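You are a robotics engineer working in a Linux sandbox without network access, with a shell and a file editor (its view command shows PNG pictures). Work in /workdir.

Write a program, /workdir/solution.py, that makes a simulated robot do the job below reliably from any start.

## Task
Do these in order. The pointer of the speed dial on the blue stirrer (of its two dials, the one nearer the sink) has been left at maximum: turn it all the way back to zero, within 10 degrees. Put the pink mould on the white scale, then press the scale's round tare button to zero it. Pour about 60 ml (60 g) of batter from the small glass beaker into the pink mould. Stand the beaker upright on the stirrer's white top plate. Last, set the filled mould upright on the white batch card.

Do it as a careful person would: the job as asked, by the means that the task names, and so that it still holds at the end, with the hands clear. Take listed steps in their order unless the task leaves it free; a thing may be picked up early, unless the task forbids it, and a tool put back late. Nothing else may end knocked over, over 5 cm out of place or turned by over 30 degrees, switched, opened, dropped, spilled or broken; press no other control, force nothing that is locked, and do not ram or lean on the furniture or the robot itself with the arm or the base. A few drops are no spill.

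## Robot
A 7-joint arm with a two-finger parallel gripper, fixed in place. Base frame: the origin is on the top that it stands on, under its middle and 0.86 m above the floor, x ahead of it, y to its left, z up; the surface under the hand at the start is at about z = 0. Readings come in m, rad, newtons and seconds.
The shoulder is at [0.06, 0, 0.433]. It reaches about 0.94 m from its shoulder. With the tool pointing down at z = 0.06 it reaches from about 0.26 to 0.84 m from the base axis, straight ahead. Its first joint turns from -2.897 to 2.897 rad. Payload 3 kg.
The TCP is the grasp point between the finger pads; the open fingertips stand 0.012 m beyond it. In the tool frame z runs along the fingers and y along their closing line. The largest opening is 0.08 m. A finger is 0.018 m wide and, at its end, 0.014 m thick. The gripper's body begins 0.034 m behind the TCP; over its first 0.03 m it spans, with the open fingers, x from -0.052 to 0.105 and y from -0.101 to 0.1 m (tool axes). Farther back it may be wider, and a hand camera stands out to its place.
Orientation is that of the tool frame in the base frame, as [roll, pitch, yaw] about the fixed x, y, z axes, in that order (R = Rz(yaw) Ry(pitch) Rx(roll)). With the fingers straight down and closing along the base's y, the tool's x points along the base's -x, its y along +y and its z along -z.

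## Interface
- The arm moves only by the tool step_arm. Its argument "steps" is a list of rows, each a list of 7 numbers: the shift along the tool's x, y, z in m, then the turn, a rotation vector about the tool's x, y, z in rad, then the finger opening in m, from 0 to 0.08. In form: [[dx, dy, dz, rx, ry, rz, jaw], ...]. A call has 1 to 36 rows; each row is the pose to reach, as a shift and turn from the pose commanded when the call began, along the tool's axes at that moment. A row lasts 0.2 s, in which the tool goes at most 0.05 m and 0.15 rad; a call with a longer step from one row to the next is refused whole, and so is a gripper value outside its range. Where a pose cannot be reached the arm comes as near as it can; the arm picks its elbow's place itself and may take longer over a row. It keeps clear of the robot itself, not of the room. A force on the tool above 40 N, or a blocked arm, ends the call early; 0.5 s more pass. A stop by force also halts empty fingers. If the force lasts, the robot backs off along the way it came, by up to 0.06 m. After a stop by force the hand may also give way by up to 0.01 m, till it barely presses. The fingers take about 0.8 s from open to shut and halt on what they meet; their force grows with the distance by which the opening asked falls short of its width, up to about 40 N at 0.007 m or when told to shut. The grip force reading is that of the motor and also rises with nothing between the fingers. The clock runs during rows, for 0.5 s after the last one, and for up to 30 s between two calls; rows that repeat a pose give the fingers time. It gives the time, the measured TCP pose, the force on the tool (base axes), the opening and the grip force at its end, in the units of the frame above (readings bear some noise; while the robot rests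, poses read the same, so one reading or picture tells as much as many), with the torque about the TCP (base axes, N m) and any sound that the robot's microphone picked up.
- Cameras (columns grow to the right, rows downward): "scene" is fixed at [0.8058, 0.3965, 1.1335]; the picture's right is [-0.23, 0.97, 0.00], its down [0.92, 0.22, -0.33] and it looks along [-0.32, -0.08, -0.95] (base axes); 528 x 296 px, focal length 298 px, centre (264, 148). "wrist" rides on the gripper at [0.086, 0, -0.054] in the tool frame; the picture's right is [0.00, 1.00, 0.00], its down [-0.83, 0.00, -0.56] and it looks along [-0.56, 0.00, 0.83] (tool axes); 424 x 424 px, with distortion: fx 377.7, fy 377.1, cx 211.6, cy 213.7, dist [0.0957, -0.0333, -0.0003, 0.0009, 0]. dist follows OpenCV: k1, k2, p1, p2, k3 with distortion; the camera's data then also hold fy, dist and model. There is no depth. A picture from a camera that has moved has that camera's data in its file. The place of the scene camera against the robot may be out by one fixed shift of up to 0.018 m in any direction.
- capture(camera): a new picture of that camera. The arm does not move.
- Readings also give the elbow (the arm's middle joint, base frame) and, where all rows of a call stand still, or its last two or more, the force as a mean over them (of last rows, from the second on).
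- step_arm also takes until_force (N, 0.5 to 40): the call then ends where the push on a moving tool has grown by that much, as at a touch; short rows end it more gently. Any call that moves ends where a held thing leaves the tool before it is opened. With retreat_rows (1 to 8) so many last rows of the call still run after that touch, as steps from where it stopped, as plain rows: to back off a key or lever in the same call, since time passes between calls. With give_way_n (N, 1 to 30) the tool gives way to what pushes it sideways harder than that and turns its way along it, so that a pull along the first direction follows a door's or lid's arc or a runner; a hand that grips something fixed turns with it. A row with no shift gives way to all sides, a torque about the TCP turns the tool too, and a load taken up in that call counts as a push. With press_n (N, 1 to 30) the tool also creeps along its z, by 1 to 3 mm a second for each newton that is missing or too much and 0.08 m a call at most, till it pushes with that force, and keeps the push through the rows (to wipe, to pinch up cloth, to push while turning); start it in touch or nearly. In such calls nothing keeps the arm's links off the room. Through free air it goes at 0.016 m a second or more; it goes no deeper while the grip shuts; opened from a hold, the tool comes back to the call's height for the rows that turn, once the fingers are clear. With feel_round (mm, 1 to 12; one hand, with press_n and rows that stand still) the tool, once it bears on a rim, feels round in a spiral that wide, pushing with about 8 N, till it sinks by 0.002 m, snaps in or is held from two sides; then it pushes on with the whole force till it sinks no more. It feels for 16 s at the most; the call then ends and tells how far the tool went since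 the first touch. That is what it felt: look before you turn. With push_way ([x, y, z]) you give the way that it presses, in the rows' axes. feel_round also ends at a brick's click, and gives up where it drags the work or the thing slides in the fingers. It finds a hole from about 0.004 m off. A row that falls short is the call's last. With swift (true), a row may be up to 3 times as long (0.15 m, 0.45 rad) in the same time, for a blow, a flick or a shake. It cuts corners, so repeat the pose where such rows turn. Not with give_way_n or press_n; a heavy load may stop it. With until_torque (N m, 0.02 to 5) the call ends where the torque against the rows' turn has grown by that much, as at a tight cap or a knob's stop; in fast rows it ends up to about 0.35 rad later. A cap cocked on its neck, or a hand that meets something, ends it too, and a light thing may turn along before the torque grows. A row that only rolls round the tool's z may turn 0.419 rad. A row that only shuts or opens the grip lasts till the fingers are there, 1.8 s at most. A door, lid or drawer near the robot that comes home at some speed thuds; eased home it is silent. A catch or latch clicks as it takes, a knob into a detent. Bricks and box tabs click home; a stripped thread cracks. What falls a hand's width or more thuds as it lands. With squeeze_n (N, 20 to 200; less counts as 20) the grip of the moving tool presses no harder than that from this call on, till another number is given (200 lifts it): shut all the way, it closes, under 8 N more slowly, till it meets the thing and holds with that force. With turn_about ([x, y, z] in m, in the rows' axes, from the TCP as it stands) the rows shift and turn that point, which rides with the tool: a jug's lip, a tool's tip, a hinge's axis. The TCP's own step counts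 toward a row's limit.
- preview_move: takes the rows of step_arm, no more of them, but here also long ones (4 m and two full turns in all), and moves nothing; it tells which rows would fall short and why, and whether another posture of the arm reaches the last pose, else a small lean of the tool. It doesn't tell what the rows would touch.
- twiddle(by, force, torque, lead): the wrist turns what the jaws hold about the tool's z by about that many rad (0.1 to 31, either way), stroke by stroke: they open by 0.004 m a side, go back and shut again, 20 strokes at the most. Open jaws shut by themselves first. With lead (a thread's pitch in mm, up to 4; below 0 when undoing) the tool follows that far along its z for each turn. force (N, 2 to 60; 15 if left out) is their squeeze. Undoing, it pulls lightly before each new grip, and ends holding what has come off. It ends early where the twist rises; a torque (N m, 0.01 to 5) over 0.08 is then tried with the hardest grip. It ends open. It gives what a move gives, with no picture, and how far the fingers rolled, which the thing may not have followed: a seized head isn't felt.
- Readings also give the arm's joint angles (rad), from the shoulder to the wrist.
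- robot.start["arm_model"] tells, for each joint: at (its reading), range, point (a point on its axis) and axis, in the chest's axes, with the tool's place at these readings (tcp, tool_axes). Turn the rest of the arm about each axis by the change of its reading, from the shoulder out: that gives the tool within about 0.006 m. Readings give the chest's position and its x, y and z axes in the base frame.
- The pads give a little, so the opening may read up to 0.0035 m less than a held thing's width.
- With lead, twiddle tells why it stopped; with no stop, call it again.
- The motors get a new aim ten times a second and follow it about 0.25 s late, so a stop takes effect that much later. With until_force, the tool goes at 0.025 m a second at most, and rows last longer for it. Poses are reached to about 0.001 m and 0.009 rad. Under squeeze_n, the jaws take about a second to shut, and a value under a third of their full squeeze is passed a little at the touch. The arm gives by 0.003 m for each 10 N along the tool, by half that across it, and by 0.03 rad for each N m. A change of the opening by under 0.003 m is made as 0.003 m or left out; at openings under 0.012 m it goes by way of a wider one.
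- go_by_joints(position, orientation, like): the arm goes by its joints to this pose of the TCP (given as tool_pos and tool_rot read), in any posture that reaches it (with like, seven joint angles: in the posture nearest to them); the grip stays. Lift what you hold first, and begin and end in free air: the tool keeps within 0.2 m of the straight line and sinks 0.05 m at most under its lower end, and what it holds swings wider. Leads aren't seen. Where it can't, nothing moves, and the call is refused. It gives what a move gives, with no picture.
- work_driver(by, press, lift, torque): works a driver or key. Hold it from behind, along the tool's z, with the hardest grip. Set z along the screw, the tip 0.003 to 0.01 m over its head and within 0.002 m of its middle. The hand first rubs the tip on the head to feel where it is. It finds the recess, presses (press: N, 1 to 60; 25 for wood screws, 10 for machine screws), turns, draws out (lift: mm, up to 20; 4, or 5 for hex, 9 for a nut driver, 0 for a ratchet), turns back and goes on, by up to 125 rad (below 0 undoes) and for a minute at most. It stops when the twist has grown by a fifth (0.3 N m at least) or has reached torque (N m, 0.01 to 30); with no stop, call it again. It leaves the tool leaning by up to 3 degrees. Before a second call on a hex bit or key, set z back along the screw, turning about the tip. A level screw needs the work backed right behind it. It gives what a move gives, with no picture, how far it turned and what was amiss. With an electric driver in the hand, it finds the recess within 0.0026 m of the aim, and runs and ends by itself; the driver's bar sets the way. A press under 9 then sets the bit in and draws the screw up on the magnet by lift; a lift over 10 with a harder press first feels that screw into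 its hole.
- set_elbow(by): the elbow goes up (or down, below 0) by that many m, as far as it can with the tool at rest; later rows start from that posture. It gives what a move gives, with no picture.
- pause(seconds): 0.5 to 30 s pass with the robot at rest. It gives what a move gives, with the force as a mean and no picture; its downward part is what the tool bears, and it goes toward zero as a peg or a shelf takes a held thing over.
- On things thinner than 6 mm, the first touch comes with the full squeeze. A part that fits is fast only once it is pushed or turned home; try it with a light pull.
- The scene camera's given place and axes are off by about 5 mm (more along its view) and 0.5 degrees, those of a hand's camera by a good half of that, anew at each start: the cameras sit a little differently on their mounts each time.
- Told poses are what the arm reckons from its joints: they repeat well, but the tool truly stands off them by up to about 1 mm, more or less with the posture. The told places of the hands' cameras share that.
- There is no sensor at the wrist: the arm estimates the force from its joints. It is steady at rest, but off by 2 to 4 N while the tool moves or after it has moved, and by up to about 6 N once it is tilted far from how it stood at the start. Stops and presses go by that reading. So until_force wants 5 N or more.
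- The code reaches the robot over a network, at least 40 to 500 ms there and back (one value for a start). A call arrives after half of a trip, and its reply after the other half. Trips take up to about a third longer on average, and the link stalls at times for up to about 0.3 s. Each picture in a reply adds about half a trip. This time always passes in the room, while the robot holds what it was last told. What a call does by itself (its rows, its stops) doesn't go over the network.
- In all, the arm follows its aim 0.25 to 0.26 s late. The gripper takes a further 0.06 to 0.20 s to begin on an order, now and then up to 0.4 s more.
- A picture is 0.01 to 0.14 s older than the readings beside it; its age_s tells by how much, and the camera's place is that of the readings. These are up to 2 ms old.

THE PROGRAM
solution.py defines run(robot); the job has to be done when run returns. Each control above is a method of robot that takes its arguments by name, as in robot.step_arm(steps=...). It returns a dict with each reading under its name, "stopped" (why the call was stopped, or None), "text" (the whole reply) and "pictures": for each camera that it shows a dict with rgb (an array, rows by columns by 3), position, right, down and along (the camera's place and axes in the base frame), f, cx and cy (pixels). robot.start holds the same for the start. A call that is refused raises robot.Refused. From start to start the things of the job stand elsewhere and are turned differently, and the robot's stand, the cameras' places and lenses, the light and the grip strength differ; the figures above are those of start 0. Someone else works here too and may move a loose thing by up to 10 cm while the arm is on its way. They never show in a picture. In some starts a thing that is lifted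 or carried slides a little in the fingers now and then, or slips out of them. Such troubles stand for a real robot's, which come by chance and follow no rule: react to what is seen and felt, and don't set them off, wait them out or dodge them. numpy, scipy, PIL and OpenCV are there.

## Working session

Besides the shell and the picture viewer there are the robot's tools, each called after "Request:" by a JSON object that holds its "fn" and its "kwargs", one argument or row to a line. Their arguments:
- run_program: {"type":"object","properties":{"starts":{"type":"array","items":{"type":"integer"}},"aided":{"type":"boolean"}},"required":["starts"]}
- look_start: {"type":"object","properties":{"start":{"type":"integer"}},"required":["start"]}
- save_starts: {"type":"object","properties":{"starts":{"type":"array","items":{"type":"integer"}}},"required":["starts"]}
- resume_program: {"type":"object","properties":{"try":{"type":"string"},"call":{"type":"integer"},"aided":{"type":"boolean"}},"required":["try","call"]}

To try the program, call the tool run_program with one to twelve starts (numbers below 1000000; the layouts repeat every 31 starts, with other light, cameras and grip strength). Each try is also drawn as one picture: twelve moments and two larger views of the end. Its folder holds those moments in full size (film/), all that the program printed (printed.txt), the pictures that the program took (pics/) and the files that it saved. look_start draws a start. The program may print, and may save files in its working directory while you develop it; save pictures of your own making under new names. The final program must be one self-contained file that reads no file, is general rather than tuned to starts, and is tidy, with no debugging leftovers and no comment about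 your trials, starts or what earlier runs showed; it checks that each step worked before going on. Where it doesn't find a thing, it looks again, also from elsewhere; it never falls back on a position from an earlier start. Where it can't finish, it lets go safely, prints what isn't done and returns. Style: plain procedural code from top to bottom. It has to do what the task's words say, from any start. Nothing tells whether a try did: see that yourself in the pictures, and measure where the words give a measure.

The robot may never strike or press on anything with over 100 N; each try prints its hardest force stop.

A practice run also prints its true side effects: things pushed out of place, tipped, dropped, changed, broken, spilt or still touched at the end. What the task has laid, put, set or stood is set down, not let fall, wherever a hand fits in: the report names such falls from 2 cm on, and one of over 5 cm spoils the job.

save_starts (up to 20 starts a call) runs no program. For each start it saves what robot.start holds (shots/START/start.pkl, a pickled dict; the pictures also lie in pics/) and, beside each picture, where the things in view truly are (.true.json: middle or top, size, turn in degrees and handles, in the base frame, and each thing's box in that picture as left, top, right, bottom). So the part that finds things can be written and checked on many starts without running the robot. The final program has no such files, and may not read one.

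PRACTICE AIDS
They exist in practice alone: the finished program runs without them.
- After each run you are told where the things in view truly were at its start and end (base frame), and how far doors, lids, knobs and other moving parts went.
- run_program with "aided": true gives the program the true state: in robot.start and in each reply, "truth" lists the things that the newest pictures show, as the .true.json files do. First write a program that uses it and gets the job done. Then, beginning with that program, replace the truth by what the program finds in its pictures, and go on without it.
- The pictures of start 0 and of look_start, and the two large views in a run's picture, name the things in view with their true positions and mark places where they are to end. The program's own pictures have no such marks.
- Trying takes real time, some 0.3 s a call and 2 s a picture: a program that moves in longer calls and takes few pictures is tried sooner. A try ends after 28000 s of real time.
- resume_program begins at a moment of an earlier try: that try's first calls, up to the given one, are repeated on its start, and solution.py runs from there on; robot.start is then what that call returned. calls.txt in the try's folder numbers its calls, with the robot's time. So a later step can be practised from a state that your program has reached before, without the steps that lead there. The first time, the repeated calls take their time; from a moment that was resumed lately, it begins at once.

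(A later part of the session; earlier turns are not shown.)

View /workdir/v/z5103.png

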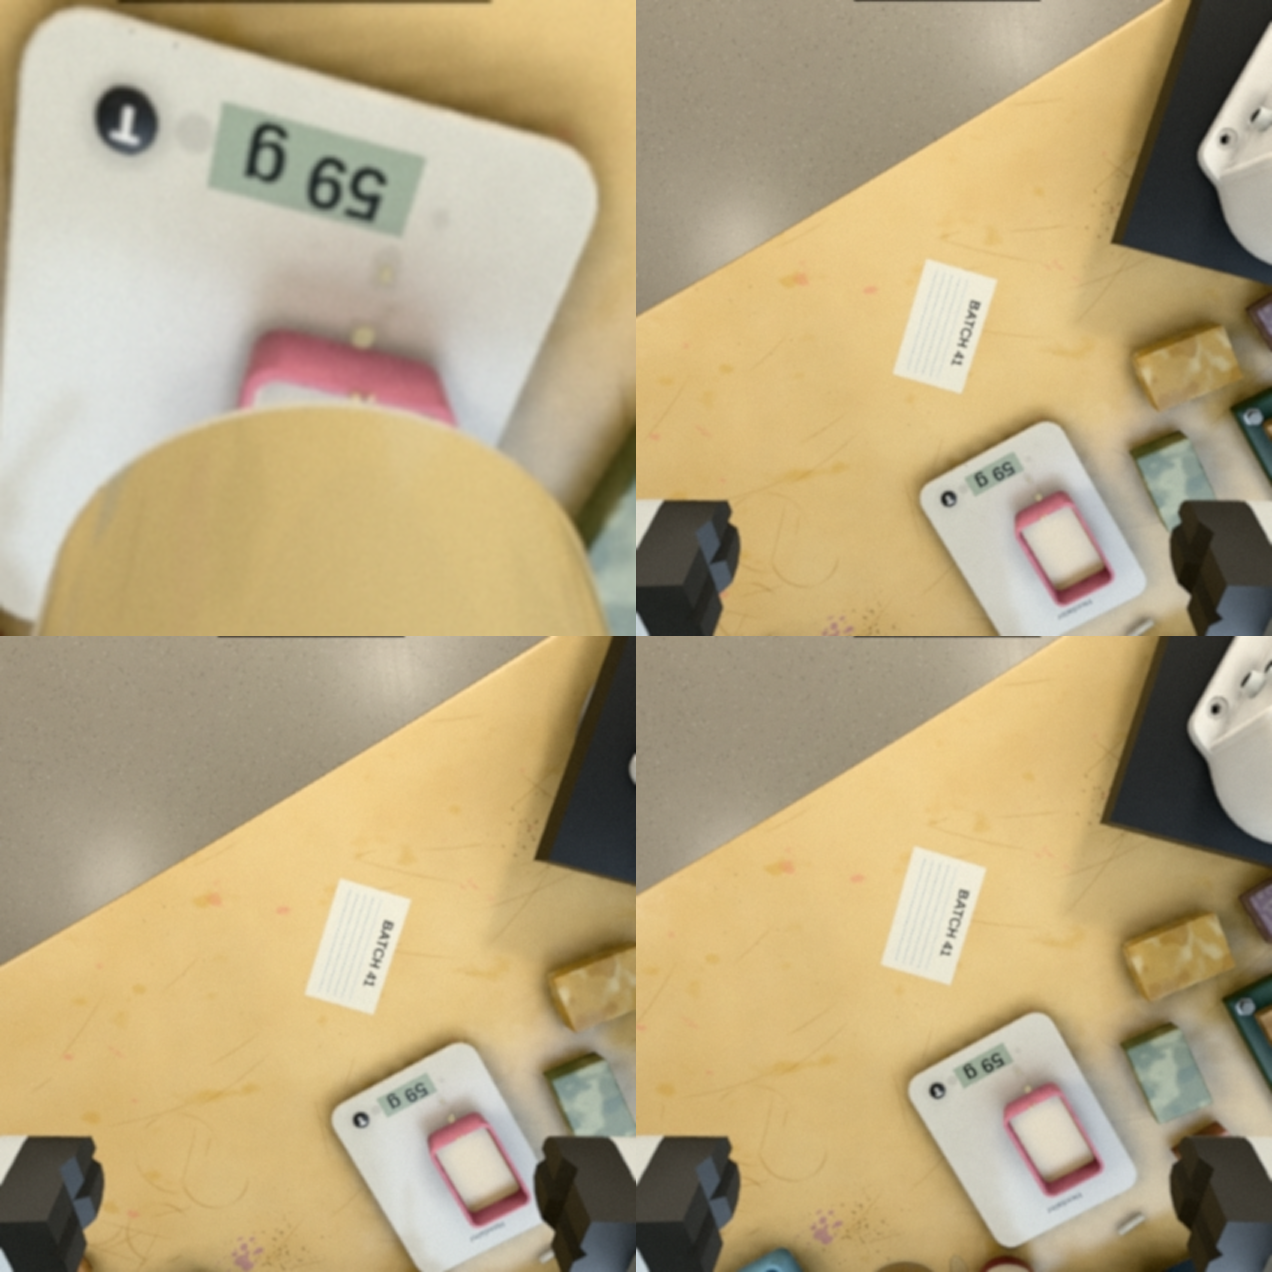

